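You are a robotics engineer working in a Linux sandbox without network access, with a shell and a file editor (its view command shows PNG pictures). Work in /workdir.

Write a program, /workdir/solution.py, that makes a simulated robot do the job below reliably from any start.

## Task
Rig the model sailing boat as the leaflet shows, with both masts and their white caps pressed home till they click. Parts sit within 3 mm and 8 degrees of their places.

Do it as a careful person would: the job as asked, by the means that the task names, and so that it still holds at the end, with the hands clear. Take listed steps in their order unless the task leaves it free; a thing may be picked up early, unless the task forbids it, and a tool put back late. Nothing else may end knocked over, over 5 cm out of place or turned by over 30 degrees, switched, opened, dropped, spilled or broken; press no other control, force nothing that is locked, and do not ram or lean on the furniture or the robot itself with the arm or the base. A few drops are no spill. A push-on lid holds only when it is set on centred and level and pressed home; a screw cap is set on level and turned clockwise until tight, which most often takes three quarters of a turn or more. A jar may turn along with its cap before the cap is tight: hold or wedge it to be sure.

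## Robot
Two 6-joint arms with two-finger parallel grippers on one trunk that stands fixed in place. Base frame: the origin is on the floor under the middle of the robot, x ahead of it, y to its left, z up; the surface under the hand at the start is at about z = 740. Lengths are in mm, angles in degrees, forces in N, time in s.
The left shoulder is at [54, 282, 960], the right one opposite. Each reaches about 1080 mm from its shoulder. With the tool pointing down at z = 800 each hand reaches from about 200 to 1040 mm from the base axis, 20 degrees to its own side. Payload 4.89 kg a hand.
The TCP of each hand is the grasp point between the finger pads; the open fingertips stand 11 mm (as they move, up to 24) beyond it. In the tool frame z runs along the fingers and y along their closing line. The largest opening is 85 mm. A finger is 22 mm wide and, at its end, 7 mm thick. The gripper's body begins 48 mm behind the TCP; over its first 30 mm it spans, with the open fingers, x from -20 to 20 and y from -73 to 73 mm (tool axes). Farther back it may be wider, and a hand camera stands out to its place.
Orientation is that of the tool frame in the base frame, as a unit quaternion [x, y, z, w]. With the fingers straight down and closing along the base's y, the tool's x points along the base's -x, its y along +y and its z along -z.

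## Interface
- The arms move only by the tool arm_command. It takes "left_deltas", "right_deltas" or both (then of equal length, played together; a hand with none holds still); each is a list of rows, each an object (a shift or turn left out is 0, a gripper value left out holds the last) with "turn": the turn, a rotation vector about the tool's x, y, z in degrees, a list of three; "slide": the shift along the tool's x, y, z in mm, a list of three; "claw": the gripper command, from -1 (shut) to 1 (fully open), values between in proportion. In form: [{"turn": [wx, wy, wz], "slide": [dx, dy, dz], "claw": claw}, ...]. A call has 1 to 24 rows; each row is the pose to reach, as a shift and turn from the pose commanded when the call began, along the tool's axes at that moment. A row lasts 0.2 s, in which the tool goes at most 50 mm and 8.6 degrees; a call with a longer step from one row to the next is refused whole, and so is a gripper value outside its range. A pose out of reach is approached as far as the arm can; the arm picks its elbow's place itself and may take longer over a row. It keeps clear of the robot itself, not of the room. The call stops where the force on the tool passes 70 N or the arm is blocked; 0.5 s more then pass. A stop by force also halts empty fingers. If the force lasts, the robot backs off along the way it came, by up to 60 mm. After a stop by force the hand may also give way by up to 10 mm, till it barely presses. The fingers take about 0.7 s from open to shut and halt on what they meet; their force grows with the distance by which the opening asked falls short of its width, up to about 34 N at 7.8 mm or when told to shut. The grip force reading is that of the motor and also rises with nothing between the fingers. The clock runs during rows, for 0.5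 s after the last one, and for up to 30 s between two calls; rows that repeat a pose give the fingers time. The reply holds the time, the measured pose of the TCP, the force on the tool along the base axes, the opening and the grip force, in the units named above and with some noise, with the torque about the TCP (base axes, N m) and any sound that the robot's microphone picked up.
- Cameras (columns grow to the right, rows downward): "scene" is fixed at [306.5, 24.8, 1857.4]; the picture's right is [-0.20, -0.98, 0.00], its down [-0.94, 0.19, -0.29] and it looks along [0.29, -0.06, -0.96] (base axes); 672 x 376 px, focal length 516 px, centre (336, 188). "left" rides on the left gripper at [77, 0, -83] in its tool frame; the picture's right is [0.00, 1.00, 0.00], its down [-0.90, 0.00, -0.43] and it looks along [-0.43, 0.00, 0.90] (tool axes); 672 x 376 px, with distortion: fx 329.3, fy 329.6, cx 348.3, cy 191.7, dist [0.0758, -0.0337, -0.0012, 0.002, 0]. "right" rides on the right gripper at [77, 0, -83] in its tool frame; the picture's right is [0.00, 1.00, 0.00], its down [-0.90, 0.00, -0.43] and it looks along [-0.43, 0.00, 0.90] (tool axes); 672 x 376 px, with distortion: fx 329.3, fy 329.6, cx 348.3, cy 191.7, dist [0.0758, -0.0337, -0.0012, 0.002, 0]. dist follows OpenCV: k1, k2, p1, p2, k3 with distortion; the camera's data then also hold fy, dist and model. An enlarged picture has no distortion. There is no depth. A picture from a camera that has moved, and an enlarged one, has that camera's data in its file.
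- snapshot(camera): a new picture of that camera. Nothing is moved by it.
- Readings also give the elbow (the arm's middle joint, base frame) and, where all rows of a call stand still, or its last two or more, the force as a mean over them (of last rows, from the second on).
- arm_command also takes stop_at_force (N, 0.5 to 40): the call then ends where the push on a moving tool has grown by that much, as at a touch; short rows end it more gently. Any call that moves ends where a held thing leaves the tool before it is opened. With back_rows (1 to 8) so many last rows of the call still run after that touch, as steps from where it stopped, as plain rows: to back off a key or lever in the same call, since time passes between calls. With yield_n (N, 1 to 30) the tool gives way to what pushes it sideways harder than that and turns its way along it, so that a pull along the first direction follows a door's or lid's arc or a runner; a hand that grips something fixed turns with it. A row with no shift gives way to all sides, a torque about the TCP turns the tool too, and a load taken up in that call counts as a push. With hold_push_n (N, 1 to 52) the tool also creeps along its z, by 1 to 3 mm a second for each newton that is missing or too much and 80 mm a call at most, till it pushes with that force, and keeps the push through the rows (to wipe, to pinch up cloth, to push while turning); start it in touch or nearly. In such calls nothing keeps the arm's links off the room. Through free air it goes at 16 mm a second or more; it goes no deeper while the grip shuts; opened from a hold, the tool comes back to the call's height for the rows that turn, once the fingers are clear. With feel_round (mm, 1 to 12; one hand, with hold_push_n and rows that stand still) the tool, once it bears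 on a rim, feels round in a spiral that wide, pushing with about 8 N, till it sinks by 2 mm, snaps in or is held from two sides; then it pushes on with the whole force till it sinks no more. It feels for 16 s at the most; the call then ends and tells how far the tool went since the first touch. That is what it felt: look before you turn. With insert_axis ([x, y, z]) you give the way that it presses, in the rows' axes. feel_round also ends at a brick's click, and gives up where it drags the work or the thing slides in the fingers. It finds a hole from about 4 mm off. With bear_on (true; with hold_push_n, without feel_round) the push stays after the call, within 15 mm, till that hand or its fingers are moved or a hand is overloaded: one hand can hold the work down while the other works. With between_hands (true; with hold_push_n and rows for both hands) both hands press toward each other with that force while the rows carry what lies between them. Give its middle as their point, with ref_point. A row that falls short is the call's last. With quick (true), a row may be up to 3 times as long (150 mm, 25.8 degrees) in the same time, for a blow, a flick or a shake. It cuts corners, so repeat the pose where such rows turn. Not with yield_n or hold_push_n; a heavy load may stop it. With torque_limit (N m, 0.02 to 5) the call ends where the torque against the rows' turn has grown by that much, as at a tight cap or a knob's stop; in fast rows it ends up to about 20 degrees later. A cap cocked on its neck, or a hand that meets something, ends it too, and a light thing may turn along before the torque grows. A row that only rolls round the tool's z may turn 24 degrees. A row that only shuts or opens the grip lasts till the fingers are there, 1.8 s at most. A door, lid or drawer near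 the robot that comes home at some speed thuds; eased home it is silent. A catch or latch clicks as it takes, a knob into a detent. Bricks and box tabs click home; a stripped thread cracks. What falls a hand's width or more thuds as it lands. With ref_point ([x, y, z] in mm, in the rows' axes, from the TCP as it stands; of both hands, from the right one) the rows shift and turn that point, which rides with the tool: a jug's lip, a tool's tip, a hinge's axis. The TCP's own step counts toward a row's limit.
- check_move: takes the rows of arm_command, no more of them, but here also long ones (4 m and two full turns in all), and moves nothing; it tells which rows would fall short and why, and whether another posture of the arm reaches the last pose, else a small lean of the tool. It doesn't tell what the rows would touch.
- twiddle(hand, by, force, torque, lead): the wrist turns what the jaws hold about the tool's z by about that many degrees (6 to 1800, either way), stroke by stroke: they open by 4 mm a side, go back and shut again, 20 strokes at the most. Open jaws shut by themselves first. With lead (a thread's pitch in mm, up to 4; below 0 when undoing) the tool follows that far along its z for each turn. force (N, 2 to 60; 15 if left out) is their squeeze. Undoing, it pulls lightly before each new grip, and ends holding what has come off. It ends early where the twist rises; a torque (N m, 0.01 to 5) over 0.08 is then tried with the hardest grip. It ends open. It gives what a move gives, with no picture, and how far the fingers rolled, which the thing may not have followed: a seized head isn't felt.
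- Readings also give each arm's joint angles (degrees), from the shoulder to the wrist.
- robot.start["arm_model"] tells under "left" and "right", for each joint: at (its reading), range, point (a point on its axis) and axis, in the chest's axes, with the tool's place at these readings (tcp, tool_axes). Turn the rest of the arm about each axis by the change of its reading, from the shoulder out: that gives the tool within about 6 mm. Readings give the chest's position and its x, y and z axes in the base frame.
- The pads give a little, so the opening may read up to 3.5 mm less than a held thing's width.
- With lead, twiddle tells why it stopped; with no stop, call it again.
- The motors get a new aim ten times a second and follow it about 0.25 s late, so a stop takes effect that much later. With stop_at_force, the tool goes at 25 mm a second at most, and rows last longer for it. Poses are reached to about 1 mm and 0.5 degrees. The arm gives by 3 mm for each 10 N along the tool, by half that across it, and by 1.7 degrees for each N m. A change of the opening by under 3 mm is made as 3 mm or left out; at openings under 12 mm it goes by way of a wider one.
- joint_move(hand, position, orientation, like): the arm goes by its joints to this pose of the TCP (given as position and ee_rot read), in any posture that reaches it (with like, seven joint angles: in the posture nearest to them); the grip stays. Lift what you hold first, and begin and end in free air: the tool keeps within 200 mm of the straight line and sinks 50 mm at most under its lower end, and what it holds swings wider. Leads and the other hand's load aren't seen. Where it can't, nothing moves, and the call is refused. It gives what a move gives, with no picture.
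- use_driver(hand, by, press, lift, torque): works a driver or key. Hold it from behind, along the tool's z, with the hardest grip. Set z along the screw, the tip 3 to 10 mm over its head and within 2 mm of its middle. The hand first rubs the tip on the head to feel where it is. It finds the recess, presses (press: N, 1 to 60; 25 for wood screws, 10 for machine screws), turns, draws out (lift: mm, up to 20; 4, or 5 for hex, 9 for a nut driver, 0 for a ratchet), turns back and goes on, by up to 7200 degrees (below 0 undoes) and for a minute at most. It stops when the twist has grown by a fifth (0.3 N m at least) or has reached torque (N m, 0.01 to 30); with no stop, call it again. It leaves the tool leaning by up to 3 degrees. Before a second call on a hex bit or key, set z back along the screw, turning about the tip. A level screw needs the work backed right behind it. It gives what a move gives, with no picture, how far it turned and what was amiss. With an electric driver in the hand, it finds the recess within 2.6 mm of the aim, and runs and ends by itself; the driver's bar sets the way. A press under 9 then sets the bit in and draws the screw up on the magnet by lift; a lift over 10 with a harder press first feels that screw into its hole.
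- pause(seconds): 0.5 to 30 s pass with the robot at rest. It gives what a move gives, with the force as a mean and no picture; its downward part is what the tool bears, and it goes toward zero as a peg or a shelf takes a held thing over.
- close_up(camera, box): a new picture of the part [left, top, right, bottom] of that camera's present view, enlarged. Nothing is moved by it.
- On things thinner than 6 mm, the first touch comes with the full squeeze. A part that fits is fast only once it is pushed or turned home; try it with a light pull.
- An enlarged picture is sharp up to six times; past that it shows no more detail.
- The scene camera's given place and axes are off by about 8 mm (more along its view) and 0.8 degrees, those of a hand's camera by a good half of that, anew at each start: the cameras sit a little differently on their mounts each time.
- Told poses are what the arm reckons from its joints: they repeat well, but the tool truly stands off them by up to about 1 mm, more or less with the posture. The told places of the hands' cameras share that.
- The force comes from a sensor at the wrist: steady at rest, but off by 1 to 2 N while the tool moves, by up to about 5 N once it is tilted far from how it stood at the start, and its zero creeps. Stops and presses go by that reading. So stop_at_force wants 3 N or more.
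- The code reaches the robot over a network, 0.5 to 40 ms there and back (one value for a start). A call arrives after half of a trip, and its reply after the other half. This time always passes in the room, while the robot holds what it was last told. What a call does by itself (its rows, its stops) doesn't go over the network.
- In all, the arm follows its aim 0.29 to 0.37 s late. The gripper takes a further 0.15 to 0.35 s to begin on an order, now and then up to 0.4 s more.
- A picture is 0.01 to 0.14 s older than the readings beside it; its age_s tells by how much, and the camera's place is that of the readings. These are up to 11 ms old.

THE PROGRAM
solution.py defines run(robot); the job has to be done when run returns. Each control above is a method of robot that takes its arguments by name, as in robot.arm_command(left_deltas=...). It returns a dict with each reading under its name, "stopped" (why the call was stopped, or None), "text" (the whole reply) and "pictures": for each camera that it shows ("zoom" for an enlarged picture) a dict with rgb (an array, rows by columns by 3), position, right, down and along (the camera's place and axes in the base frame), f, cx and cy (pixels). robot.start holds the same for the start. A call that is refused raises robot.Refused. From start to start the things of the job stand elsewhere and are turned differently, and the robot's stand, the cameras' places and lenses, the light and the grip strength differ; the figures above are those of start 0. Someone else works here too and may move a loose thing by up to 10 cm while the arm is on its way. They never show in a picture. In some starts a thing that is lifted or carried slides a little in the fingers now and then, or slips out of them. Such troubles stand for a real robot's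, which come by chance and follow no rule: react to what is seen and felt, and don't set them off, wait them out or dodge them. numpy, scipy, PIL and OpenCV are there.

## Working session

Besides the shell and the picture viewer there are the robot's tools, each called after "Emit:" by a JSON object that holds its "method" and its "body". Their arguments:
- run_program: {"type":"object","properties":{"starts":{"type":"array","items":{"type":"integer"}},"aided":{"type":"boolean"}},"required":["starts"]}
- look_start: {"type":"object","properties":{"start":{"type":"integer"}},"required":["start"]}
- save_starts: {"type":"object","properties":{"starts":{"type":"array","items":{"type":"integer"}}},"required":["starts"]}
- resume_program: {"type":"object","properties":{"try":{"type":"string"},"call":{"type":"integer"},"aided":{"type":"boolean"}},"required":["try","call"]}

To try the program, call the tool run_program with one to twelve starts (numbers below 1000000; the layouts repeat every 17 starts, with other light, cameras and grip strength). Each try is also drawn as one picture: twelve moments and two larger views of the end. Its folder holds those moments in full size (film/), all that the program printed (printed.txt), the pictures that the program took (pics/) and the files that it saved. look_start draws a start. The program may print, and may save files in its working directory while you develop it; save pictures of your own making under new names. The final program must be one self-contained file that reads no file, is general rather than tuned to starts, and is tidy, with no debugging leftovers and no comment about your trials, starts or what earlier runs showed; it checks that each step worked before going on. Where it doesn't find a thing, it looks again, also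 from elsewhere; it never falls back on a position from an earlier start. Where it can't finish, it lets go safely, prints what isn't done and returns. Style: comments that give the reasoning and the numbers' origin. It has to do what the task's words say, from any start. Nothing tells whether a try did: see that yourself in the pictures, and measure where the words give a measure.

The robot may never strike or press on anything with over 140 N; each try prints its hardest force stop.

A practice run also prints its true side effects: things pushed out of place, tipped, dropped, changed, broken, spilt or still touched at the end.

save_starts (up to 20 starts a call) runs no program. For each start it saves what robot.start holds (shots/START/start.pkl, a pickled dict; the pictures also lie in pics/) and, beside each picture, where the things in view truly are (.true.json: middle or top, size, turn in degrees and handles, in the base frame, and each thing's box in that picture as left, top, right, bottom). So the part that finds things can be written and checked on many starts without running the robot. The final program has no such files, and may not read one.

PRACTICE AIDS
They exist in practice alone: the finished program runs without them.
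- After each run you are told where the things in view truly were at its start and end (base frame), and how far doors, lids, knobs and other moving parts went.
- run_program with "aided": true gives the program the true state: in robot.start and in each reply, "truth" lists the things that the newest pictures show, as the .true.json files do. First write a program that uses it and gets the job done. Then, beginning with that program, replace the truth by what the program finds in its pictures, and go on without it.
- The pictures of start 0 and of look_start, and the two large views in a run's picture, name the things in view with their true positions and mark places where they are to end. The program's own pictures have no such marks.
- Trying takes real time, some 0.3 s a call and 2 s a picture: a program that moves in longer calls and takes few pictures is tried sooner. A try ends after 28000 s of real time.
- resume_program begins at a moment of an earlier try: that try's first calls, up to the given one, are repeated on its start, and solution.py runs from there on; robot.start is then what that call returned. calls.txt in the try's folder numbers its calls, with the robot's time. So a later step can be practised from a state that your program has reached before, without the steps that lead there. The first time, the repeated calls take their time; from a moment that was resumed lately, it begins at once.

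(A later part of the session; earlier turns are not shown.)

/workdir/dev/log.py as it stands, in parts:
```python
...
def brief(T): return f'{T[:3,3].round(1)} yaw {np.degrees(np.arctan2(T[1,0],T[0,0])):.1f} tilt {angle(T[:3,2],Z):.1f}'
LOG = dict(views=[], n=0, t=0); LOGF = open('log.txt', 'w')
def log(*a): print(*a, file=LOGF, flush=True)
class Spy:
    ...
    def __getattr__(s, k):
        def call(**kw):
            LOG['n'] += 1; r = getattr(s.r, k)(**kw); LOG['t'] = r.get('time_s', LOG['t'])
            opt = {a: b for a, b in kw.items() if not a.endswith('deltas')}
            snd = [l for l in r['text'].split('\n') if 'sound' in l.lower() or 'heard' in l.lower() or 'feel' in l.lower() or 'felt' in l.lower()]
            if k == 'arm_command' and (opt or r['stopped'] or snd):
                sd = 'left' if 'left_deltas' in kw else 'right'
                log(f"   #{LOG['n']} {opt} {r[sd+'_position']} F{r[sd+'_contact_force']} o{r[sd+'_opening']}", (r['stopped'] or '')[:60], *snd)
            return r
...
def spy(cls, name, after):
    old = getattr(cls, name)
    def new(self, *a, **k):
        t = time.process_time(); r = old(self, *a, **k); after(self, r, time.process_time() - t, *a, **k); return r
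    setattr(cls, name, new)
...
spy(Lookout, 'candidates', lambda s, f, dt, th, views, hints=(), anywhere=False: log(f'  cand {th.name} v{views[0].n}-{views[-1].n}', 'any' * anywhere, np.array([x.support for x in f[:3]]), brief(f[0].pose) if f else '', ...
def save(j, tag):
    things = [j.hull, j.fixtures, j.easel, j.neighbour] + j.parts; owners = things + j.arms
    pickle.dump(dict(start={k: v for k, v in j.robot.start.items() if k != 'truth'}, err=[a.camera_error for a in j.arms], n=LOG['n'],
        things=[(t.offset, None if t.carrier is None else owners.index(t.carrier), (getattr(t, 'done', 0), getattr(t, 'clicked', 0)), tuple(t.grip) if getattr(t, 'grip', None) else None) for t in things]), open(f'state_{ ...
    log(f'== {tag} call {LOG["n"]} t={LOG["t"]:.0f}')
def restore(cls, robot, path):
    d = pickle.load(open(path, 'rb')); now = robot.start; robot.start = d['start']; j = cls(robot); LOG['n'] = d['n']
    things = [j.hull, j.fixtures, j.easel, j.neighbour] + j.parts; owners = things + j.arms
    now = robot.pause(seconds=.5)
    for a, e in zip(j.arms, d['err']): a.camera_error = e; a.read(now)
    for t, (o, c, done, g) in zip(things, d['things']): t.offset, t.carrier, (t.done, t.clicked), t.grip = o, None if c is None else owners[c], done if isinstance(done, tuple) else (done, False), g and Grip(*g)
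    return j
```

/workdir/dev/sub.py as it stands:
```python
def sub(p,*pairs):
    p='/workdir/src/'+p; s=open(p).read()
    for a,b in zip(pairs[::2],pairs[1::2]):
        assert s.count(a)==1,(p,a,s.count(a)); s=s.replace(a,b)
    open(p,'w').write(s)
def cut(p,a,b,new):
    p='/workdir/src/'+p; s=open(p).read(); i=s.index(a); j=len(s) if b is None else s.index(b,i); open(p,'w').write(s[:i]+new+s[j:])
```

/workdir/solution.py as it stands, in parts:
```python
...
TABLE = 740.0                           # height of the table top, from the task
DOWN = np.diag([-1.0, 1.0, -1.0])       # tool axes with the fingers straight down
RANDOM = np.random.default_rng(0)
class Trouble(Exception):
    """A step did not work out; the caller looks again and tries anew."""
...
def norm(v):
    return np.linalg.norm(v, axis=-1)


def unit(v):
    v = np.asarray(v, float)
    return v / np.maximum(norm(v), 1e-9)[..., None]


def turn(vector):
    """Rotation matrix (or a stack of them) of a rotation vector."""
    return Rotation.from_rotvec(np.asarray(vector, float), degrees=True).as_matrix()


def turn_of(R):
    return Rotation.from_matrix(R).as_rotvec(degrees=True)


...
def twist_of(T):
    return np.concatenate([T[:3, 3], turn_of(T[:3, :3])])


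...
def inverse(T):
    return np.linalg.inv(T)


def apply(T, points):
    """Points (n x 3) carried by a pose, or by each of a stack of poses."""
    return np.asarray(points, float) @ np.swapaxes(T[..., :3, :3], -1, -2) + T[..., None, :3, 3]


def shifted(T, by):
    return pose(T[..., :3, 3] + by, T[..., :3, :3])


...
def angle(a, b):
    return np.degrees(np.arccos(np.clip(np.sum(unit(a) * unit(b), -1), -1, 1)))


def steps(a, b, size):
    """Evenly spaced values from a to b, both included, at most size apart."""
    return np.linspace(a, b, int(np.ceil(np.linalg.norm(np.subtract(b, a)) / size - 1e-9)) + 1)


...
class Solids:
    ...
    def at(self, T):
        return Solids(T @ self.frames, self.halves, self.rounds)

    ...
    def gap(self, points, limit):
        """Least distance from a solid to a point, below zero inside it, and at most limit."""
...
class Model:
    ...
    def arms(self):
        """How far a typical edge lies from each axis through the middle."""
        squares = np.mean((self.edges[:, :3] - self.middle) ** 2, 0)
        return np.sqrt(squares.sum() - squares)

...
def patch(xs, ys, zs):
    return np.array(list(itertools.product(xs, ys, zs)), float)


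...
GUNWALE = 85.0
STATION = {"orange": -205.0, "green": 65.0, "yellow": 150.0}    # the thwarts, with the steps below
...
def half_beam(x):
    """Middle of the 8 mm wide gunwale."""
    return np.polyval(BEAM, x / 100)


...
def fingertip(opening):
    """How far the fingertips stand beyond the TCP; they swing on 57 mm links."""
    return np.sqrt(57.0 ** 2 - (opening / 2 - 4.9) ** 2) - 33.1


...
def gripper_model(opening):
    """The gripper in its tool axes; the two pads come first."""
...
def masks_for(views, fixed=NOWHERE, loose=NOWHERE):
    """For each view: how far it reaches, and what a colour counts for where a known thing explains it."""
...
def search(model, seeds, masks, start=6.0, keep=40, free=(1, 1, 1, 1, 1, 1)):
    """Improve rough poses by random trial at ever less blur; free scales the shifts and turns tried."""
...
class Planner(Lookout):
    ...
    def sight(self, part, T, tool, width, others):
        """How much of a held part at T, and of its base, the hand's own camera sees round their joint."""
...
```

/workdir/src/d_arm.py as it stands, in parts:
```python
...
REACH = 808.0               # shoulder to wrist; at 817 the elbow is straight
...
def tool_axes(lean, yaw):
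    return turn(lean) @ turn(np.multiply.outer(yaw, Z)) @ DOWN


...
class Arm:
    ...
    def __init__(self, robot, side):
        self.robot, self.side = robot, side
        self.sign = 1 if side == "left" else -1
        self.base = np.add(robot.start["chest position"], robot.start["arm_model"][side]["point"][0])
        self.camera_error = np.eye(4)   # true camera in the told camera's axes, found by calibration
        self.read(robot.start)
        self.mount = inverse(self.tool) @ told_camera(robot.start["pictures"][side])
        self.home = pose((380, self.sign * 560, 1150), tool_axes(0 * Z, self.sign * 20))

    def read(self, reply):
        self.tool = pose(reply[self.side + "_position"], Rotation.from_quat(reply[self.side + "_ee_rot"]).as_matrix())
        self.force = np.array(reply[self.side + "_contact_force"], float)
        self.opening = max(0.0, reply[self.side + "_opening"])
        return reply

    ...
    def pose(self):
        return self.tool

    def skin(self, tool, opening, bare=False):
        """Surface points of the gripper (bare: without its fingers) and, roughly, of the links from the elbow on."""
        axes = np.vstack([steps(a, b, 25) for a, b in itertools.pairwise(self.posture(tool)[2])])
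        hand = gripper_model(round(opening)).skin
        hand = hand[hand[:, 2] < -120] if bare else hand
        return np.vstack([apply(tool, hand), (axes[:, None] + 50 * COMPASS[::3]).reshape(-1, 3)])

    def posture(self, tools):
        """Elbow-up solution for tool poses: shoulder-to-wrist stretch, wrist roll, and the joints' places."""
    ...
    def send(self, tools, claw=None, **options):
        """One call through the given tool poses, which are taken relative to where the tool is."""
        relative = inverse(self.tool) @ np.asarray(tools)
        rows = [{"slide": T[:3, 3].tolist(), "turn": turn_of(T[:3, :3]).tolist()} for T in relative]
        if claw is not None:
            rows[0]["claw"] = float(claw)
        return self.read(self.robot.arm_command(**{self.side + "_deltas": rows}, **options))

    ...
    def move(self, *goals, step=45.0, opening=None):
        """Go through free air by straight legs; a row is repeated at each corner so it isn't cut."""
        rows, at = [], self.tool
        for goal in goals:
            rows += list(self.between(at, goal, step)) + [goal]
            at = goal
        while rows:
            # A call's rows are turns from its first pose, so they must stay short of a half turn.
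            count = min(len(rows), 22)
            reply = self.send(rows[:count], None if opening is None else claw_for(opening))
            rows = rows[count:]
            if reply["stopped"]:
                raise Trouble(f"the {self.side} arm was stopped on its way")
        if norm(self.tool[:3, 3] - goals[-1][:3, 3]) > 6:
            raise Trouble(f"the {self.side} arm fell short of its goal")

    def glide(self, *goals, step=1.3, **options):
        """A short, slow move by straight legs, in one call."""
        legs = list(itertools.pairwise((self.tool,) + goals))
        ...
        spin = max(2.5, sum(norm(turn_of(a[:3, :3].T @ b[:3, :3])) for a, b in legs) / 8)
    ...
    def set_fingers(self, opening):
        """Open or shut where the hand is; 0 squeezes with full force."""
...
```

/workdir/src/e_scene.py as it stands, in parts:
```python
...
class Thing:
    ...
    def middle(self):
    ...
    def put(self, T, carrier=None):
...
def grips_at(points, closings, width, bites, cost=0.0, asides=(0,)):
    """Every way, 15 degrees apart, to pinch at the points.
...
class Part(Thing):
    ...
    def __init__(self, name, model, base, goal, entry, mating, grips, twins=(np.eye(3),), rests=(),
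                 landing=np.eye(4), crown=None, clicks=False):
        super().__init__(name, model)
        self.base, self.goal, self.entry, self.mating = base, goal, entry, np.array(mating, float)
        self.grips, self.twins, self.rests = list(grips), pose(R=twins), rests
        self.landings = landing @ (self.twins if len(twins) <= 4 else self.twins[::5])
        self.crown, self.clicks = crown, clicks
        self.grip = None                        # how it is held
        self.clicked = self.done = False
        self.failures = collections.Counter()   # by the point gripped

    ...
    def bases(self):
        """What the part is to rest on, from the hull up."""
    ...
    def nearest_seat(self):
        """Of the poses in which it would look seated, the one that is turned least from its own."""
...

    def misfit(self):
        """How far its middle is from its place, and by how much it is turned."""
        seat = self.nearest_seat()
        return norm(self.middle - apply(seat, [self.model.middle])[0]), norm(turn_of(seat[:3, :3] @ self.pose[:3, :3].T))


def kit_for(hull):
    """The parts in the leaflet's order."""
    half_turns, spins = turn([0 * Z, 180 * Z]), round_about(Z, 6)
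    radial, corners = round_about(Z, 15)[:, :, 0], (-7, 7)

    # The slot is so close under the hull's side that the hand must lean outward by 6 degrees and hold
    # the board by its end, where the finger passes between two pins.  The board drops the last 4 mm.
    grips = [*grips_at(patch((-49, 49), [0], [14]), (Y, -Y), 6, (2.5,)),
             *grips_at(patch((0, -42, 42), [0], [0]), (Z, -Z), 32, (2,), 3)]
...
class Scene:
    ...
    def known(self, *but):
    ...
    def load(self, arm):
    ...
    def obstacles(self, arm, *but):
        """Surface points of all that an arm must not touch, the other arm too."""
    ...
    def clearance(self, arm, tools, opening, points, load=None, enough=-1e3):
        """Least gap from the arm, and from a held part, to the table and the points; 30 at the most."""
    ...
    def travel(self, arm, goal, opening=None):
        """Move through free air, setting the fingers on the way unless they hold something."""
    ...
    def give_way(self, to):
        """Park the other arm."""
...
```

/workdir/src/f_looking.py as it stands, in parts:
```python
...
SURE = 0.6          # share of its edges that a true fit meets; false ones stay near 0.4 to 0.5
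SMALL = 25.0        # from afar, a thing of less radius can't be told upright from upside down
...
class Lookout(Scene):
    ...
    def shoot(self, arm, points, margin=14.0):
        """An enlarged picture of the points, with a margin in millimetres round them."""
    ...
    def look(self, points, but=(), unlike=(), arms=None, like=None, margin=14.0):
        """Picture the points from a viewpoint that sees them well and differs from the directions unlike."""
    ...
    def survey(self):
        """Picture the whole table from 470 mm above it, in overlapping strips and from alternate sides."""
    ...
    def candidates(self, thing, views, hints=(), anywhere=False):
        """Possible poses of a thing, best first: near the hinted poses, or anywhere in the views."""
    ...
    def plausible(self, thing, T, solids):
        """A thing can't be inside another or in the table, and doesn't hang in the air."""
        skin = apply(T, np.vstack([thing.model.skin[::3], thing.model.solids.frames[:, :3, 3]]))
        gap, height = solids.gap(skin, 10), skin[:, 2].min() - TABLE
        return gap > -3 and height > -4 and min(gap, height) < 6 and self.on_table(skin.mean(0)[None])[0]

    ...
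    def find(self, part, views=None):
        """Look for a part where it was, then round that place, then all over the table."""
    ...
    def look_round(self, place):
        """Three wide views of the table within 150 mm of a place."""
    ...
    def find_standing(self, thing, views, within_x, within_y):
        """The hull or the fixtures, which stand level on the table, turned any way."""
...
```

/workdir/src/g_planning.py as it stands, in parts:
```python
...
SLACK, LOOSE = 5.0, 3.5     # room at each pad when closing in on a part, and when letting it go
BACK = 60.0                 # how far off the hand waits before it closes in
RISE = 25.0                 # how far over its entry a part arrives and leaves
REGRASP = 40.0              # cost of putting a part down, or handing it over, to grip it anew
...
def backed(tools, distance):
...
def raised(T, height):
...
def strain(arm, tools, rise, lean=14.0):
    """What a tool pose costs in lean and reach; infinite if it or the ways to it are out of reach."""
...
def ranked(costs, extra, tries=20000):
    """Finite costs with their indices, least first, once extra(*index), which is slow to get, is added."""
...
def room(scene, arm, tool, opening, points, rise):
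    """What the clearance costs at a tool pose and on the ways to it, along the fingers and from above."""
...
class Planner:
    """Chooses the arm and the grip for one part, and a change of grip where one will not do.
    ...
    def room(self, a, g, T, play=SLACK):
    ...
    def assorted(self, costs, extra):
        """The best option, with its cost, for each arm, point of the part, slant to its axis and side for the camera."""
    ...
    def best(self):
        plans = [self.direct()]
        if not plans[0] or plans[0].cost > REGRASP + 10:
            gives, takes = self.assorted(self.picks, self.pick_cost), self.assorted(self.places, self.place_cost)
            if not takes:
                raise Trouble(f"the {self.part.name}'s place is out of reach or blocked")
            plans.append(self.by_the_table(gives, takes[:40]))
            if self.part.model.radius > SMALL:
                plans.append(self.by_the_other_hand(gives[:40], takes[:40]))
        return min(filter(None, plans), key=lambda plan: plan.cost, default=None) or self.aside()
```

```bash
cd /workdir/dev && python3 - <<'E'
from sub import *
sub('g_planning.py','''            gives, takes = self.assorted(self.picks, self.pick_cost), self.assorted(self.places, self.place_cost)
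''','''            good = np.where(self.places < self.places.min() + 14, self.places, np.inf)
            gives = self.assorted(self.picks, self.pick_cost)
            takes = self.assorted(good, self.place_cost) or self.assorted(self.places, self.place_cost)
''','''        return min(filter(None, plans), key=lambda plan: plan.cost, default=None) or self.aside()
''','''        plan = min(filter(None, plans), key=lambda plan: plan.cost, default=None)
        # Two changes of grip beat a very poor plan, unless the part has been moved about before.
        return plan if plan and (plan.cost < 2 * REGRASP + 20 or self.part.moves > 1) else self.aside()
''')
sub('e_scene.py','''        self.grip = None                        # how it is held
''','''        self.grip = self.gripped = None         # the grip it is held by, and its pose in the hand just after
        self.moves = 0                          # how often it was put down on the table
''')
sub('f_looking.py','''        return gap > -3 and height''','''        if getattr(thing, "held", False):
            return -2 < gripper_model(round(thing.grip.width)).solids.at(thing.carrier.tool).gap(skin, 5) < 2.5
        return gap > -3 and height''')
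E
cat > ../src/h_handling.py <<'E'


# ---------------------------------------------------------------------------- picking and placing

SNAP = 56.0                             # push fits take up to 45 N; the robot stops by itself at 70
GIVE = np.array([0.15, 0.15, 0.3])      # mm per N along the tool's axes, from the task
PLAY = 1.8                              # a part this near its landing is down


class Handler(Lookout):
    """The moves that take one part to its seat."""

    def track(self, thing, views, about=None):
        """Correct the pose of the hull or of a seated part; False if the pictures don't show it there."""
        trust = ((1.5, 1.5, 1, 0.2, 0.2, 0.4) if thing is self.hull else
                 (2, 2, 0.3, 0.7, 0.7, 3) if thing.clicks else (0.6, 0.6, 0.3, 0.3, 0.3, 0.7))
        fit = refine(thing.model, thing.pose, views, self.solids(thing), trust, about)
        if fit.support > SURE - 0.1:
            thing.put(fit.pose, thing.carrier)
        return fit.support > SURE - 0.1 or fit.seen < 60

    def measure_held(self, part, view):
        """Find how a part sits in the fingers; it may have slid or swung in the plane of the pads."""
        arm, solids = part.carrier, self.solids(part)
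        about = pose(apply(part.pose, [part.grip.point])[0], arm.tool[:3, :3])
        trust = (1.5, 0.7, 1.5, 2, 3, 2) if view.arm is arm else (2.5, 2, 2.5, 2, 4, 3)
        fit = refine(part.model, part.pose, [view], solids, trust, about, arm.tool @ part.gripped)
        if fit.support < 0.8 and fit.seen > 10:
            slides = RANDOM.normal(size=(3000, 6)) * (7, 0, 7, 3, 14, 3) * RANDOM.random((3000, 1))
            seeds = about @ pose(slides[:, :3], turn(slides[:, 3:])) @ inverse(about) @ part.pose
            for T in search(part.model, seeds, masks_for([view]), 2.5, 12):
                slid = refine(part.model, T, [view], solids, trust, about)
                if slid.support > max(fit.support + 0.07, SURE) and slid.seen > fit.seen / 2 and self.plausible(part, slid.pose, solids):
                    fit, part.gripped = slid, inverse(arm.tool) @ slid.pose
        if fit.support > SURE - 0.15:
            part.put(fit.pose, arm)
        return fit.support > SURE - 0.15 or fit.seen < 30

    def check_grip(self, part):
        if part.carrier.opening < part.grip.width - 4.5:
            raise Trouble(f"the {part.name} slipped out of the fingers")

    def recheck(self, part, view):
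        """A last picture before the fingers close in: someone may have moved the part."""
        fit = refine(part.model, part.pose, [view], self.solids(part), (1.2, 1.2, 1, 1, 1, 3))
        best = max([fit] + self.candidates(part, [view], [part.pose]), key=lambda fit: fit.support)
        if fit.support < best.support - 0.07:
            fit = best
        marks = apply(fit.pose, part.model.marks)
        if fit.support < SURE - 0.05 or cKDTree(apply(part.pose, part.model.skin)).query(marks)[0].max() > 5:
            raise Trouble(f"the {part.name} is not where it was")
        part.put(fit.pose, part.carrier)

    def grasp(self, part, hold):
        """Close the fingers on a part that lies somewhere or is in the other hand."""
        arm, grip, before = hold.arm, hold.grip, part.pose
        self.give_way(arm)
        self.travel(arm, backed(before @ grip.tool, BACK), grip.width + 2 * SLACK)
        view = self.shoot(arm, apply(before, part.model.marks))
        if not part.held:
            self.recheck(part, view)
        elif not self.measure_held(part, view):
            raise Trouble(f"the {part.name} is not in the hand as it was")
        # The new fit may be another of the part's symmetries; the hand keeps to the way it faces.
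        poses = part.pose @ part.twins
        part.put(poses[norm(turn_of(poses[:, :3, :3] @ before[:3, :3].T)).argmin()], part.carrier)
        tool = part.pose @ grip.tool
        part.failures[tuple(grip.point)] += 1           # until the grip has proved itself
        arm.move(backed(tool, 30), step=15)
        arm.glide(tool, step=2.5, stop_at_force=6)
        if norm(arm.tool[:3, 3] - tool[:3, 3]) > 2.2:
            raise Trouble(f"the fingers met something on their way to the {part.name}")
        arm.set_fingers(0)
        if not grip.width - 4 < arm.opening < grip.width + 2.5:
            arm.set_fingers(max(grip.width, arm.opening) + 2 * SLACK)
            raise Trouble(f"the fingers missed the {part.name}")
        part.failures[tuple(grip.point)] -= 1
        aside = apply(inverse(arm.tool) @ part.pose, [grip.point])[0, 1]        # shutting has centred it
        part.put(shifted(part.pose, -aside * arm.tool[:3, 1]), arm)
        part.grip, part.gripped, part.done = grip, part.offset, False

    def lift(self, part):
        arm = part.carrier
        if arm.glide(raised(arm.tool, part.entry + RISE), step=4, stop_at_force=15)["stopped"]:
            self.check_grip(part)
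            raise Trouble(f"the {part.name} is caught on something")
        self.check_grip(part)

    def let_go(self, part, onto=None):
        arm = part.carrier
        arm.set_fingers(part.grip.width + 2 * LOOSE)
        part.put(part.pose, onto)
        arm.move(backed(arm.tool, BACK), step=12)

    def hand_over(self, part, stage, hold):
        giver, width = part.carrier, part.grip.width
        self.give_way(giver)
        self.travel(giver, stage @ inverse(part.offset))
        self.check_grip(part)
        self.measure_held(part, self.shoot(giver, apply(part.pose, part.model.marks)))
        self.grasp(part, hold)
        giver.set_fingers(width + 2 * SLACK)
        giver.move(backed(giver.tool, BACK), step=12)
        hold.arm.read(self.robot.pause(seconds=0.5))
        self.give_way(hold.arm)

    def put_down(self, part, stage):
        """Lower a held part onto the table until it touches."""
        arm = part.carrier
        self.travel(arm, raised(stage, 30) @ inverse(part.offset))
        self.check_grip(part)
        self.measure_held(part, self.shoot(arm, apply(part.pose, part.model.marks)))
        tool = stage @ inverse(part.offset)
        arm.glide(raised(tool, 8), step=4, stop_at_force=6)
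        arm.glide(raised(tool, -3), step=1, stop_at_force=4)
        self.let_go(part)
        part.moves += 1

    def line_up(self, part, landing):
        """Measure the held part and its seat in one picture, so that the camera's own errors cancel."""
        self.check_grip(part)
        seat = part.seat() @ landing
        near = part.model.marks[norm(part.model.marks[:, None] - part.mating).min(1) < 70]
        view = self.shoot(part.carrier, np.vstack([apply(part.pose, near), apply(seat, part.mating)]), 24)
        if not self.measure_held(part, view):
            raise Trouble(f"the {part.name} is not in the hand as it was")
        # Only the thing that is to carry the part has to be in plain sight.
        found = [self.track(base, [view], pose(seat[:3, 3])) for base in part.bases()]
        if not found[-1]:
            raise Trouble(f"the {part.base.name} is not where it was")

    def insert(self, part, landing):
        """Lower a held part into its seat; where it stands on a rim, feel for the hole, or line up anew."""
        arm = part.carrier

        def tool_at(height):
            return raised(part.seat() @ landing, height) @ inverse(part.offset)

        def is_down():
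            return arm.tool[2, 3] - tool_at(0)[2, 3] < PLAY + part.catch

        self.travel(arm, tool_at(part.entry + RISE))
        for _ in range(3):
            # The joints stick by half a millimetre when they reverse, so each correction goes with a step down.
            for height in (part.entry + 11, part.entry + 4):
                self.line_up(part, landing)
                arm.glide(tool_at(height), step=3, stop_at_force=6)
            self.line_up(part, landing)
            arm.glide(tool_at(part.entry + 1), tool_at(-2.5), stop_at_force=5)
            for _ in range(2):
                self.check_grip(part)
                if is_down():
                    return
                arm.send([arm.tool] * 2, hold_push_n=9, feel_round=3, insert_axis=(-arm.tool[2, :3]).tolist())
            if is_down():
                return
            self.lift(part)
        raise Trouble(f"the {part.name} does not go into its place")

    def bear_down(self, arm, unloaded, most, travel):
        """Push straight down with growing force; True at a click.  Ends early after the given travel."""
        start, clicked = arm.tool[2, 3], False
        for push in np.append(steps(min(8, most), most, 8), most):
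            # The arm is a spring: aim it so that the force grows, and sideways forces die away.
            R, lacking = arm.tool[:3, :3], push * Z - (arm.force - unloaded)
            reply = arm.send([shifted(arm.tool, -R @ (GIVE * (lacking @ R)))] * 2)
            clicked = "click" in reply["text"].lower()
            if clicked or reply["stopped"] or arm.tool[2, 3] < start - travel:
                break
        R = arm.tool[:3, :3]
        arm.send([shifted(arm.tool, R @ (GIVE * ((arm.force - unloaded) @ R)))] * 2)
        return clicked

    def place(self, part, landing):
        arm = part.carrier
        self.give_way(arm)
        self.insert(part, landing)
        if part.clicks:
            part.clicked = self.bear_down(arm, arm.unloaded, SNAP, part.catch + 4)
        self.let_go(part, part.base)

    def push_home(self, part):
        """Press on the crown of a part that has started into its seat, with the shut fingertips."""
        crown, home = apply(part.pose, [part.crown])[0], apply(part.seat(), [part.crown])[0]
        slant, bearing, yaw = patch(range(0, 41, 5), range(0, 360, 30), range(0, 360, 30)).T
        leans = (turn(bearing[:, None] * Z) @ Y) * slant[:, None]
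        tools = pose(np.append(crown[:2], home[2]), tool_axes(leans, yaw)) @ pose(-fingertip(0) * Z)
        points, rise = self.skin(part), crown[2] - home[2] + RISE
        for _, (a, i) in ranked(np.array([strain(arm, tools, rise, 8) for arm in self.arms]),
                                lambda a, i: room(self, self.arms[a], tools[i], 0, points, rise), 1500):
            arm, tool = self.arms[a], tools[i]
            break
        else:
            raise Trouble(f"the {part.name} cannot be pressed")
        self.give_way(arm)
        self.travel(arm, raised(tool, rise), 0)
        arm.set_fingers(0)
        if arm.glide(raised(tool, -3), stop_at_force=4)["stopped"]:
            part.clicked |= self.bear_down(arm, arm.unloaded, SNAP if part.clicks else 8, rise - RISE + 3)
        arm.move(raised(arm.tool, 12), backed(raised(arm.tool, 12), BACK - 12), step=12)
        return arm
E
cat > ../src/i_job.py <<'E'


# ---------------------------------------------------------------------------- the job

TRIES = 6           # for each part


class Job(Handler):
    """Works through the leaflet, checks each step and mends what went wrong."""

    def find_hull(self):
        """Look where the hull was and, if it has been moved, round there."""
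        last = self.hull.pose
        views = self.look_round(last[:3, 3])
        fit = refine(self.hull.model, last, views, self.solids(self.hull), (3, 3, 1, 0.2, 0.2, 1))
        for _ in range(3):
            if fit.support > SURE + 0.05:
                self.hull.put(fit.pose)
                return
            fit = self.find_standing(self.hull, views, last[0, 3] + np.array([-150, 150]), last[1, 3] + np.array([-150, 150]))
            views = views + self.survey() if fit.support < SURE + 0.05 else views
        raise Trouble("the hull was not found")

    def shortfall(self, hull):
        """By how much the arms fall short of working upright at the slot and the mastheads of a hull there."""
        board = self.parts[0]
        slot = board.goal @ board.landings[0] @ pose((49, 0, 35), DOWN)
        tools = hull @ np.array([backed(slot, BACK), pose((STATION["green"], 0, 310), DOWN), pose((STATION["orange"], 0, 200), DOWN)])
        stretch = np.min([arm.posture(tools)[0] for arm in self.arms], 0)
        return np.maximum(stretch - (REACH - 12), 0) @ (6, 1, 1)

    def draw_hull_near(self):
        """A hull at the edge of the arms' reach is slid nearer, with what stands in its way put aside first."""
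        hull, small = self.hull, [part for part in self.parts if part.model.radius < SMALL]
        plan = np.unique(np.round(hull.model.skin[:, :2] / 5) * 5, axis=0)       # its outline from above
        fixed, loose = cKDTree(self.skin(hull, *small)[:, :2]), cKDTree([part.middle[:2] for part in small])

        def swept(shift):
            return (apply(hull.pose, np.insert(plan, 2, 0, axis=1)) + steps(0 * Z, shift, 15)[:, None]).reshape(-1, 3)

        def in_the_way(shift):
            return [small[i] for i in set().union(*loose.query_ball_point(swept(shift)[:, :2], 38))]

        def extra(i):
            return np.inf if fixed.query(swept(shifts[i])[:, :2])[0].min() < 10 else 10 * len(in_the_way(shifts[i]))

        shifts = patch(range(-150, 1, 5), range(-140, 141, 10), [0])
        costs = np.array([self.shortfall(shifted(hull.pose, shift)) + norm(shift) / 8 for shift in shifts])
        cost, (i,) = next(ranked(costs, extra), (np.inf, [0]))
        if cost > self.shortfall(hull.pose) - 25:
            return
        for part in in_the_way(shifts[i]):
            self.carry_out(part, Planner(self, part).aside(swept(shifts[i])))
            self.find(part)
        self.drag_hull(shifts[i])

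    def drag_hull(self, shift):
        """Slide the hull over the table by its gunwale, held near the middle; it takes some 6 N."""
        walls = [(x, side * half_beam(x), GUNWALE - 6) for x in (-82, -50, -18, 14, 47, 88) for side in (1, -1)]
        grips = list(grips_at(walls, (Y, -Y), 8, (6,)))
        tools, points = self.hull.pose @ np.array([grip.tool for grip in grips]), self.skin()
        levers = abs(np.cross(apply(self.hull.pose, [grip.point for grip in grips]) - self.hull.middle, unit(shift))[:, 2])
        costs = np.array([strain(arm, tools, RISE) + strain(arm, shifted(tools, shift), RISE) + levers / 2 for arm in self.arms])
        for _, (a, g) in ranked(costs, lambda a, g: room(self, self.arms[a], tools[g], 22, points, RISE)):
            arm = self.arms[a]
            self.give_way(arm)
            self.travel(arm, backed(tools[g], BACK), 22)
            if not self.track(self.hull, [self.shoot(arm, apply(self.hull.pose, [grips[g].point]), 70)]):
                raise Trouble("the hull is not where it was")
            if arm.glide(self.hull.pose @ grips[g].tool, step=3, stop_at_force=6)["stopped"]:
                raise Trouble("the fingers met something on their way to the gunwale")
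            arm.set_fingers(0)
            start = arm.tool[:3, 3]
            arm.glide(shifted(arm.tool, shift), step=4, stop_at_force=25)
            self.hull.put(shifted(self.hull.pose, (arm.tool[:3, 3] - start) * (1, 1, 0)))
            arm.set_fingers(22)
            arm.move(backed(arm.tool, BACK), step=12)
            return self.find_hull()
        raise Trouble("the hull is out of reach")

    def carry_out(self, part, plan):
        """Follow a plan; returns the arm if the part went to its seat."""
        if not part.held:
            self.grasp(part, plan.first)
            self.lift(part)
        if plan.second:
            self.hand_over(part, plan.stage, plan.second)
        elif plan.stage is not None:
            return self.put_down(part, plan.stage)
        hold = plan.second or plan.first
        self.place(part, hold.landing)
        return hold.arm

    def inspect(self, part, views):
        """Note where a part is that should be seated; it gets a closer look unless these pictures show it so."""
        seat = part.nearest_seat()
        for base in part.bases():
            self.track(base, views, pose(seat[:3, 3]))
        fit = refine(part.model, part.nearest_seat(), views, self.solids(part), (1.5, 1.5, 1.5, 2, 2, 3))
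        part.put(fit.pose, part.base)
        if fit.support < SURE + 0.05 or fit.seen < 25 or not part.sits():
            self.find(part)
            part.put(part.pose, part.base if part.sits() else None)

    def recover(self, part):
        """After a trouble: get the hands clear, and see again where the hull and the part are."""
        for arm in self.arms:
            arm.read(self.robot.pause(seconds=0.5))
        if part.held and part.carrier.opening < part.grip.width - 4.5:
            part.put(shifted(part.pose, (TABLE + 10 - part.middle[2]) * Z))
        for arm in self.arms:
            if self.clearance(arm, arm.tool[None], arm.opening, self.obstacles(arm), self.load(arm)) < 20:
                away = raised(arm.tool, part.entry + RISE) if self.load(arm) else backed(arm.tool, BACK)
                arm.glide(away, step=4, stop_at_force=20)
        if part.held:
            self.travel(part.carrier, part.carrier.home)
        self.find_hull()
        for base in part.bases()[1:]:
            self.inspect(base, [self.look(apply(base.pose, base.model.marks), [base])])
            base.done = base.sits()
        if not part.held:
            self.find(part)

    def rig(self, part):
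        """Bring one part to its seat, whatever state it is in."""
        troubled = part.offset is None
        for _ in range(TRIES):
            try:
                if troubled:
                    self.recover(part)
                troubled = False
                if not all(base.done for base in part.bases()[1:]):
                    return
                if part is self.parts[0] and not part.held:
                    self.draw_hull_near()
                if part.held or not (part.sits() or part.started()):
                    arm = self.carry_out(part, Planner(self, part).best())
                elif not part.sits() or part.clicks and not part.clicked:
                    arm = self.push_home(part)
                else:
                    arm = None
                if arm:
                    self.inspect(part, [self.shoot(arm, apply(part.seat(), part.model.marks), 25)])
                elif not part.sits():
                    self.find(part)
                if part.sits() and part.clicked == part.clicks:
                    part.put(part.pose, part.base)
                    part.done = True
                    return
            except (Trouble, self.robot.Refused) as trouble:
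                print(f"{part.name}: {trouble}")
                troubled = True
E
python3 - <<'E'
from sub import *
cut('e_scene.py','    def misfit(self)','def kit_for','''    def sits(self):
        """Is it in its place?  The task allows 3 mm and 8 degrees; the rest is left for errors of measuring."""
        seat = self.nearest_seat()
        return (not self.held and norm(self.middle - apply(seat, [self.model.middle])[0]) < 2.4 + self.model.middle[2] / 30
                and norm(turn_of(seat[:3, :3] @ self.pose[:3, :3].T)) < 6.5)

    def started(self):
        """Is it far enough into its seat to be pushed home?"""
        seat = self.nearest_seat()
        off = (apply(self.pose, self.mating) - apply(seat, self.mating)).mean(0)
        return self.crown is not None and norm(off[:2]) < 3 and off[2] < 9.5 and angle(self.pose[:3, 2], Z) < 15


''')
sub('e_scene.py','''        self.crown, self.clicks = crown, clicks
''','''        self.crown, self.clicks = crown, clicks
        self.catch = 3.0 if clicks else 0.0     # how far short of home a push fit stops it
''')
sub('d_arm.py','''            raise Trouble(f"the {self.side} arm fell short of its goal")
''','''            raise Trouble(f"the {self.side} arm fell short of its goal")
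        self.unloaded = self.force      # the sensor's zero depends on how the tool is turned
''','''        self.read(robot.start)
''','''        self.read(robot.start)
        self.unloaded = self.force
''')
s=open('log.py').read()
a=s.index('def save(')
s=s[:a]+'''def gripinfo(g): return f'pt {g.point} w{g.width:.0f} c{g.cost:.0f}'
def _plan(s, p, dt, *a):
    part = s.part; h = p.second or p.first
    log(f' plan {part.name} cost {p.cost:.0f} {dt:.0f}s {p.first.arm.side} {gripinfo(p.first.grip)} tilt {angle((part.pose@p.first.grip.tool)[:3,2],-Z):.0f}', '' if p.stage is None else 'stage ' + brief(p.stage),
        '' if h.landing is None else f'{h.arm.side} {gripinfo(h.grip)} tilt {angle((part.seat()@h.landing@h.grip.tool)[:3,2],-Z):.0f}')
spy(Planner, 'best', _plan)
spy(Handler, 'grasp', lambda s, r, dt, part, hold: log(f' picked {part.name} #{LOG["n"]} o{hold.arm.opening}'))
_refine = refine; FITS = []
def refine(*a, **k):
    f = _refine(*a, **k); FITS.append(f); return f
def miss(part, landing=None): return twist_of(inverse(part.nearest_seat() if landing is None else part.seat() @ landing) @ part.pose).round(1)
def inhand(part):
    c = pose(apply(inverse(part.grip.tool), [part.grip.point])[0]); return twist_of(inverse(c) @ part.offset @ part.grip.tool @ c).round(1)
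def _held(s, r, dt, part, view):
    LOG['held'] = f'{_refine(part.model, part.pose, [view], s.solids(part), reach=(.4,)).support:.2f}'
    LOG['views'][-1]['things'] = {t.name: t.pose for t in s.known()}
    if dt > .25 or view.arm is not part.carrier: log(f'  held v{view.n} {r} {LOG["held"]} hand', inhand(part)) if view.arm is not part.carrier or not r else 0
spy(Handler, 'measure_held', _held)
def _line(s, r, dt, part, landing):
    LOG['views'][-1]['things'] = {t.name: t.pose for t in s.known()}
    T = part.seat() @ landing; m = (apply(part.pose, part.mating) - apply(T, part.mating)).round(1)
    log(f'  line v{len(LOG["views"])-1} #{LOG["n"]} sup {LOG["held"]}/{FITS[-1].support:.2f} miss', *m, 'hand', inhand(part))
spy(Handler, 'line_up', _line)
spy(Handler, 'insert', lambda s, r, dt, part, landing: log('  down', miss(part, landing)))
spy(Job, 'inspect', lambda s, r, dt, part, views: log(f'  inspect {part.name} v{views[0].n} {FITS[-1].support:.2f}/{FITS[-1].seen}', miss(part), part.sits(), part.clicked))
spy(Job, 'find_hull', lambda s, r, dt: log('  hull', brief(s.hull.pose)))
spy(Job, 'rig', lambda s, r, dt, part: save(s, f'{part.name} done={part.done}'))
spy(Lookout, 'take_stock', lambda s, r, dt: save(s, 'stock'))
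_print = print
def print(*a, **k): _print(*a, **k); 'file' in k or log(f'!! #{LOG["n"]}', *a)
'''+s[a:]
s=s.replace("'sound' in l.lower() or 'heard' in l.lower() or 'feel' in l.lower() or 'felt' in l.lower()","any(w in l.lower() for w in ('sound', 'heard', 'feel', 'felt', 'click', 'thud'))")
s=s.replace("if k == 'arm_command' and (opt or r['stopped'] or snd):","if k == 'arm_command' and ('feel_round' in opt or r['stopped'] or snd or max(abs(np.r_[r['left_contact_force'], r['right_contact_force']])) > 6):")
s=s.replace('{opt} {r[sd','{"feel" if "feel_round" in opt else ""} {r[sd').replace("(r['stopped'] or '')[:60]","(r['stopped'] or '').split(': ', 1)[-1].replace('the force on the tool changed', 'F')[:50]")
s=s.replace("    return j\n","        t.gripped = t.offset\n    return j\n")
open('log.py','w').write(s)
E
cat > run2.py <<'E'
def run(robot):
    j=restore(Job,Spy(robot),'/workdir/runs/015_start17/state_260.pkl')
    for p in j.parts[1:12]: p.done=True; p.put(p.seat(),p.base)
    for p in j.parts[:1]+j.parts[12:]: j.rig(p)
E
cd ..; cat src/*.py dev/log.py dev/run2.py > solution.py; python3 -c "import ast;ast.parse(open('solution.py').read())"; python3 -m pyflakes solution.py 2>&1 | head
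```

```text
python3.13: No module named pyflakesTraceback (most recent call last):
  File "<string>", line 1, in <module>
    import ast;ast.parse(open('solution.py').read())
               ~~~~~~~~~^^^^^^^^^^^^^^^^^^^^^^^^^^^^
    return compile(source, filename, mode, flags,
                   _feature_version=feature_version, optimize=optimize)
  File "<unknown>", line 2099
    t.gripped = t.offset
IndentationError: unexpected indent
```

Emit:
{"method": "resume_program", "body": {"try": "015_start17", "call": 260}}

```text
start 17: the program crashed; ended at 529 s after 0 calls; force stops 0; side effects: none; picture: runs/017_start17/film.png
truly, at the start (base frame, mm): model boat hull middle [575.0, -16.0, 790.0], turned -90.0 degrees; hiking pole middle [716.0, 400.0, 763.0], turned -90.0 degrees; hiking pole middle [716.0, 368.0, 763.0], turned -90.0 degrees; hiking pole middle [716.0, 336.0, 763.0], turned -90.0 degrees; hiking pole middle [716.0, 304.0, 763.0], turned -90.0 degrees; hiking pole middle [716.0, 272.0, 763.0], turned -90.0 degrees; hiking pole middle [716.0, 240.0, 763.0], turned -90.0 degrees; thwart middle [763.0, 146.0, 761.0], turned -85.0 degrees; thwart middle [765.0, 95.0, 761.0], turned -90.0 degrees; thwart middle [762.0, 47.0, 761.0], turned -91.0 degrees; water keg middle [693.0, -142.0, 751.0], turned 88.0 degrees; water keg middle [726.0, -213.0, 766.0], turned 154.0 degrees; name board middle [765.0, -165.0, 764.0], turned -90.0 degrees; steering oar middle [520.0, -384.0, 782.0], turned -90.0 degrees; mainsail middle [777.0, -371.0, 750.0], turned 179.0 degrees; foresail middle [606.0, -395.0, 837.0], turned -90.0 degrees
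truly, at the end (base frame, mm): model boat hull middle [575.0, -16.0, 790.0], turned -90.0 degrees; hiking pole middle [608.0, 116.0, 830.0], turned -89.0 degrees; hiking pole middle [606.0, 84.0, 830.0], turned -89.0 degrees; hiking pole middle [604.0, 52.0, 830.0], turned -89.0 degrees; hiking pole middle [604.0, 20.0, 830.0], turned -89.0 degrees; hiking pole middle [604.0, -13.0, 830.0], turned -91.0 degrees; hiking pole middle [606.0, -46.0, 830.0], turned -91.0 degrees; thwart middle [580.0, -165.0, 828.0], turned -90.0 degrees; thwart middle [580.0, -80.0, 828.0], turned -90.0 degrees; water keg middle [580.0, -124.0, 821.0], turned -170.0 degrees; name board middle [765.0, -165.0, 764.0], turned -90.0 degrees; steering oar middle [520.0, -384.0, 782.0], turned -90.0 degrees; mainsail middle [777.0, -371.0, 750.0], turned 179.0 degrees; foresail middle [606.0, -395.0, 837.0], turned -90.0 degrees; masthead cap middle [683.0, -232.0, 749.0], turned -12.0 degrees; masthead cap middle [468.0, -292.0, 749.0], turned -6.0 degrees
Traceback (most recent call last):
  File "solution.py", line 2099
    t.gripped = t.offset
IndentationError: unexpected indent
```

```bash
cd /workdir && python3 - <<'E'
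s=open('dev/log.py').read()
s=s.replace("        t.gripped = t.offset\n    return j\n","    for t in things: t.gripped = t.offset\n    return j\n")
open('dev/log.py','w').write(s)
E
cat > dev/lint.py <<'E'
import ast,builtins,sys
src=open('/workdir/solution.py').read(); tree=ast.parse(src)
names={n.id for n in ast.walk(tree) if isinstance(n,ast.Name) and isinstance(n.ctx,ast.Store)}|{n.name for n in ast.walk(tree) if isinstance(n,(ast.FunctionDef,ast.ClassDef,ast.ExceptHandler))}|{a.arg for a in ast.walk(tree) if isinstance(a,ast.arg)}|{(a.asname or a.name) for a in ast.walk(tree) if isinstance(a,ast.alias)}|set(dir(builtins))
print('lint', sorted({n.id for n in ast.walk(tree) if isinstance(n,ast.Name)}-names), src.count('\n'))
E
cat > dev/b.sh <<'E'
#!/bin/sh
cd /workdir && cat src/*.py dev/log.py dev/${1:-run2}.py > solution.py && python3 dev/lint.py
E
chmod +x dev/b.sh; dev/b.sh
```

```text
lint [] 2104
```

Emit:
{"method": "resume_program", "body": {"try": "015_start17", "call": 260}}

```text
start 17: the program ran to its end; ended at 2216 s after 1137 calls; force stops 0; side effects: none; picture: runs/018_start17/film.png
truly, at the start (base frame, mm): model boat hull middle [575.0, -16.0, 790.0], turned -90.0 degrees; hiking pole middle [716.0, 400.0, 763.0], turned -90.0 degrees; hiking pole middle [716.0, 368.0, 763.0], turned -90.0 degrees; hiking pole middle [716.0, 336.0, 763.0], turned -90.0 degrees; hiking pole middle [716.0, 304.0, 763.0], turned -90.0 degrees; hiking pole middle [716.0, 272.0, 763.0], turned -90.0 degrees; hiking pole middle [716.0, 240.0, 763.0], turned -90.0 degrees; thwart middle [763.0, 146.0, 761.0], turned -85.0 degrees; thwart middle [765.0, 95.0, 761.0], turned -90.0 degrees; thwart middle [762.0, 47.0, 761.0], turned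 -91.0 degrees; water keg middle [693.0, -142.0, 751.0], turned 88.0 degrees; water keg middle [726.0, -213.0, 766.0], turned 154.0 degrees; name board middle [765.0, -165.0, 764.0], turned -90.0 degrees; steering oar middle [520.0, -384.0, 782.0], turned -90.0 degrees; mainsail middle [777.0, -371.0, 750.0], turned 179.0 degrees; foresail middle [606.0, -395.0, 837.0], turned -90.0 degrees
truly, at the end (base frame, mm): model boat hull middle [575.0, -16.0, 790.0], turned -90.0 degrees; hiking pole middle [608.0, 116.0, 830.0], turned -89.0 degrees; hiking pole middle [606.0, 84.0, 830.0], turned -89.0 degrees; hiking pole middle [604.0, 52.0, 830.0], turned -89.0 degrees; hiking pole middle [604.0, 20.0, 830.0], turned -89.0 degrees; hiking pole middle [604.0, -14.0, 830.0], turned -91.0 degrees; hiking pole middle [606.0, -46.0, 830.0], turned -91.0 degrees; thwart middle [580.0, -165.0, 828.0], turned -90.0 degrees; thwart middle [580.0, -81.0, 828.0], turned -90.0 degrees; thwart middle [580.0, 191.0, 828.0], turned -90.0 degrees; water keg middle [581.0, 150.0, 821.0], turned 39.0 degrees; water keg middle [581.0, -124.0, 821.0], turned -170.0 degrees; name board middle [765.0, -165.0, 764.0], turned -90.0 degrees; steering oar middle [579.0, 242.0, 832.0], turned -90.0 degrees; mainsail middle [545.0, -21.0, 905.0], turned -90.0 degrees; foresail middle [558.0, -127.0, 890.0], turned -91.0 degrees
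name board: the name board's place is out of reach or blocked
name board: the name board's place is out of reach or blocked
name board: the hull was not found
name board: the hull was not found
name board: the hull was not found
name board: the hull was not found
mainsail: the left arm fell short of its goal
mainsail: the hull was not found
mainsail: the hull was not found
mainsail: the hull was not found
mainsail: the hull was not found
foresail: the left arm fell short of its goal
foresail: the left arm fell short of its goal
foresail: the hull was not found
foresail: the left arm fell short of its goal
```

```bash
cd /workdir && cut -c1-200 runs/018_start17/log.txt | head -90
```

```text
!! #261 name board: the name board's place is out of reach or blocked
  hull [581.  -13.4 740.1] yaw -90.1 tilt 0.1
  cand name board v3-4  [0.88 0.49] [ 765.3 -165.   764. ] yaw -90.2 tilt 0.0 0.4s
!! #274 name board: the name board's place is out of reach or blocked
!! #378 name board: the hull was not found
!! #482 name board: the hull was not found
!! #586 name board: the hull was not found
!! #690 name board: the hull was not found
== name board done=False call 690 t=1146
 plan steering oar cost 0 0s right pt [ 0.  0. 24.] w16 c0 tilt 3  right pt [ 0.  0. 24.] w16 c0 tilt 0
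  cand steering oar v257-257  [0.81] [ 520.2 -434.6  780. ] yaw -90.2 tilt 2.8 0.3s
 picked steering oar #695 o16.0
  line v258 #699 sup 0.75/0.88 miss [ 2.6  2.  53.3] hand [ 0.  -0.5 -0.2 -0.3 -0.5  0.3]
  line v259 #701 sup 0.78/0.87 miss [-0.6 -0.7 38.8] hand [-0.4 -0.5 -0.3 -0.4 -0.4  0.4]
  line v260 #703 sup 0.77/0.85 miss [ 0.6  0.5 32.4] hand [-0.5 -0.4 -0.1 -0.1 -0.3  0.3]
  down [-0.2 -0.1 -1.1  0.2 -0.1 -0.3]
  cand steering oar v262-263  [0.78 0.54] [580.4 193.3 834.8] yaw -90.0 tilt 4.8 0.4s
  inspect steering oar v261 0.53/421 [-2.3  0.2  2.3 -0.2 -4.8 -0. ] False False
 plan steering oar cost 0 0s left pt [ 0.  0. 24.] w16 c0 tilt 5  left pt [ 0.  0. 24.] w16 c0 tilt 0
  cand steering oar v264-264  [0.77] [580.6 194.2 834.6] yaw -90.4 tilt 4.9 0.3s
 picked steering oar #717 o16.0
  line v265 #720 sup 0.73/0.80 miss [ 0.3  1.8 53.9] hand [-0.1  0.5 -0.2 -0.1  2.3 -0.5]
  line v266 #722 sup 0.73/0.84 miss [-0.5 -0.4 38.2] hand [-0.7  0.6 -0.1 -0.   2.5 -0.3]
  line v267 #724 sup 0.78/0.83 miss [ 0.8 -1.4 31.3] hand [-0.6  0.9  0.7  0.2  1.1 -0.4]
   #725  [580.4, 193.1, 878.7] F[0.2, 2.0, -0.9] o16.0 F by as much as was asked; the commanded pose now 
   #726 feel [579.0, 195.7, 872.3] F[0.3, -0.6, 0.8] o16.0 it sank and bears again, or is held from two sides
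  down [-2.6 -1.2  1.3  0.3 -1.3  1. ]
  inspect steering oar v268 0.77/172 [-2.1 -0.9  1.6 -0.3 -2.1 -0.1] True False
== steering oar done=True call 729 t=1227
 plan mainsail cost 45 7s right pt [0.  0.  5.5] w15 c0 tilt 3 stage [ 549.9 -184.7 1086.6] yaw 28.5 tilt 51.8 left pt [  0.   0. 152.] w12 c0 tilt 0
  cand mainsail v269-269  [0.82 0.77] [ 706.1 -441.4  758.1] yaw -1.9 tilt 94.0 0.4s
 picked mainsail #735 o14.8
  held v271 True 0.76 hand [ 0.7  1.2  2.3 -0.3  0.6 -0.1]
 picked mainsail #743 o12.1
  line v272 #749 sup 0.81/0.85 miss [ 0.4  2.7 54.4] hand [-0.4  1.2 -0.3  0.  -0.3 -0.8]
  line v273 #751 sup 0.78/0.88 miss [ 0.4  0.2 39.2] hand [-0.4  1.4 -0.4  0.  -0.4 -0.7]
  line v274 #753 sup 0.80/0.88 miss [ 0.3  0.4 31.7] hand [-0.3  1.3 -0.4  0.  -0.4 -0.7]
   #754  [580.5, -80.1, 1001.5] F[0.3, 0.2, 1.1] o12.1 F by as much as was asked; the commanded pose now 
  down [-0.4 -0.   3.5 -0.2  0.1  0. ]
   #756  [579.8, -80.5, 1000.7] F[-2.3, 0.2, 10.5] o12.1  heard: snap
   #757  [579.8, -80.4, 1000.7] F[-2.0, -0.5, 18.0] o12.1 
   #758  [579.9, -80.5, 999.5] F[-2.4, 2.5, 23.9] o12.1 
   #759  [579.6, -80.1, 993.5] F[0.0, -0.7, 21.2] o12.1 
   #760  [579.6, -80.2, 993.5] F[1.7, 0.3, 10.0] o12.1 
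  inspect mainsail v275 0.80/238 [ 0.7  0.1  0.3  0.2  0.1 -0.1] True False
   #766  [581.0, -78.4, 1031.5] F[0.5, 0.0, 1.2] o0.0 F by as much as was asked; the commanded pose now 
   #768  [581.1, -78.4, 1031.3] F[-0.2, 1.2, 10.1] o0.0 
   #769  [581.1, -78.4, 1031.2] F[-2.1, 2.6, 19.7] o0.0 
   #770  [581.1, -78.3, 1031.2] F[-3.5, 1.3, 25.5] o0.0 
   #771  [580.9, -78.2, 1031.1] F[-1.6, 0.5, 32.8] o0.0 
   #772  [580.8, -78.3, 1031.1] F[-1.8, 3.8, 42.5] o0.0 
   #773  [580.7, -78.1, 1031.0] F[-0.3, 1.4, 49.3] o0.0 
   #774  [580.6, -78.1, 1031.0] F[-0.7, 2.0, 53.1] o0.0 
   #775  [580.7, -78.1, 1031.2] F[2.8, -2.0, 23.3] o0.0 
!! #776 mainsail: the left arm fell short of its goal
!! #881 mainsail: the hull was not found
!! #985 mainsail: the hull was not found
!! #1089 mainsail: the hull was not found
!! #1193 mainsail: the hull was not found
== mainsail done=False call 1193 t=1892
 plan foresail cost 0 0s right pt [  0.    0.  122.5] w12 c0 tilt 2  right pt [  0.    0.  122.5] w12 c0 tilt 0
  cand foresail v528-528  [0.81 0.57] [ 630.2 -434.6  779.9] yaw 120.0 tilt 2.1 0.3s
 picked foresail #1198 o12.1
  line v529 #1201 sup 0.77/0.85 miss [ 0.9  2.4 52.2] hand [ 0.1 -0.3 -0.2 -0.2 -0.1 -0.2]
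  line v530 #1203 sup 0.80/0.87 miss [ 0.2 -0.8 39.3] hand [ 0.2 -0.2 -0.2 -0.2 -0.2 -0.1]
  line v531 #1205 sup 0.76/0.87 miss [-0.2  0.  31.8] hand [ 0.3 -0.5 -0.2 -0.1 -0.1 -0.1]
   #1206  [580.5, -164.3, 969.4] F[0.2, 0.5, 1.4] o12.1 F by as much as was asked; the commanded pose now 
  down [-0.3 -0.9  0.4 -0.1  0.1 -0.1]
   #1208  [580.7, -164.1, 969.3] F[-1.3, 0.2, 11.6] o12.1 
   #1209  [580.6, -163.6, 969.1] F[-0.9, 0.1, 19.9] o12.1 
   #1210  [580.2, -164.5, 966.8] F[-3.2, -2.1, 24.0] o12.1  heard: snap
   #1211  [580.3, -164.1, 961.6] F[-0.4, -1.0, 22.4] o12.1 
   #1212  [580.2, -164.2, 961.7] F[2.7, 1.9, 8.6] o12.1 
  inspect foresail v532 0.82/189 [-0.2  0.6  0.1  0.3  0.  -0.7] True False
  inspect foresail v533 0.74/180 [ 0.4 -0.4  0.6 -0.2 -0.1 -0.6] True False
   #1224  [581.0, -163.8, 1001.7] F[0.6, 0.3, 0.8] o0.0 F by as much as was asked; the commanded pose now 
   #1226  [580.9, -163.8, 1001.6] F[-0.2, 1.4, 11.3] o0.0 
   #1227  [580.9, -163.8, 1001.5] F[-0.7, 2.2, 18.3] o0.0 
   #1228  [580.9, -163.8, 1001.5] F[-1.6, 3.5, 25.2] o0.0 
   #1229  [580.8, -163.7, 1001.4] F[-0.5, 3.8, 34.0] o0.0 
   #1230  [580.7, -163.6, 1001.3] F[-0.6, 1.2, 41.1] o0.0 
   #1231  [580.7, -163.5, 1001.3] F[-1.7, 2.0, 48.6] o0.0 
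   #1232  [580.6, -163.5, 1001.2] F[-0.3, 2.0, 53.5] o0.0 
   #1233  [580.6, -163.5, 1001.5] F[3.2, -1.4, 24.6] o0.0 
!! #1234 foresail: the left arm fell short of its goal
  hull [581.5 -13.5 740.3] yaw -90.1 tilt 0.1
  inspect yellow thwart v537 0.84/126 [ 0.8  0.   0.6 -0.2  0.8 -0.4] True False
  cand foresail v538-539  [0.71] [ 580.6 -165.4  831.5] yaw 118.8 tilt 0.2 0.3s
   #1254  [581.5, -165.3, 1001.6] F[1.1, 0.6, 0.4] o0.0 F by as much as was asked; the commanded pose now 
   #1256  [581.5, -165.4, 1001.5] F[0.6, 1.0, 11.6] o0.0 
```

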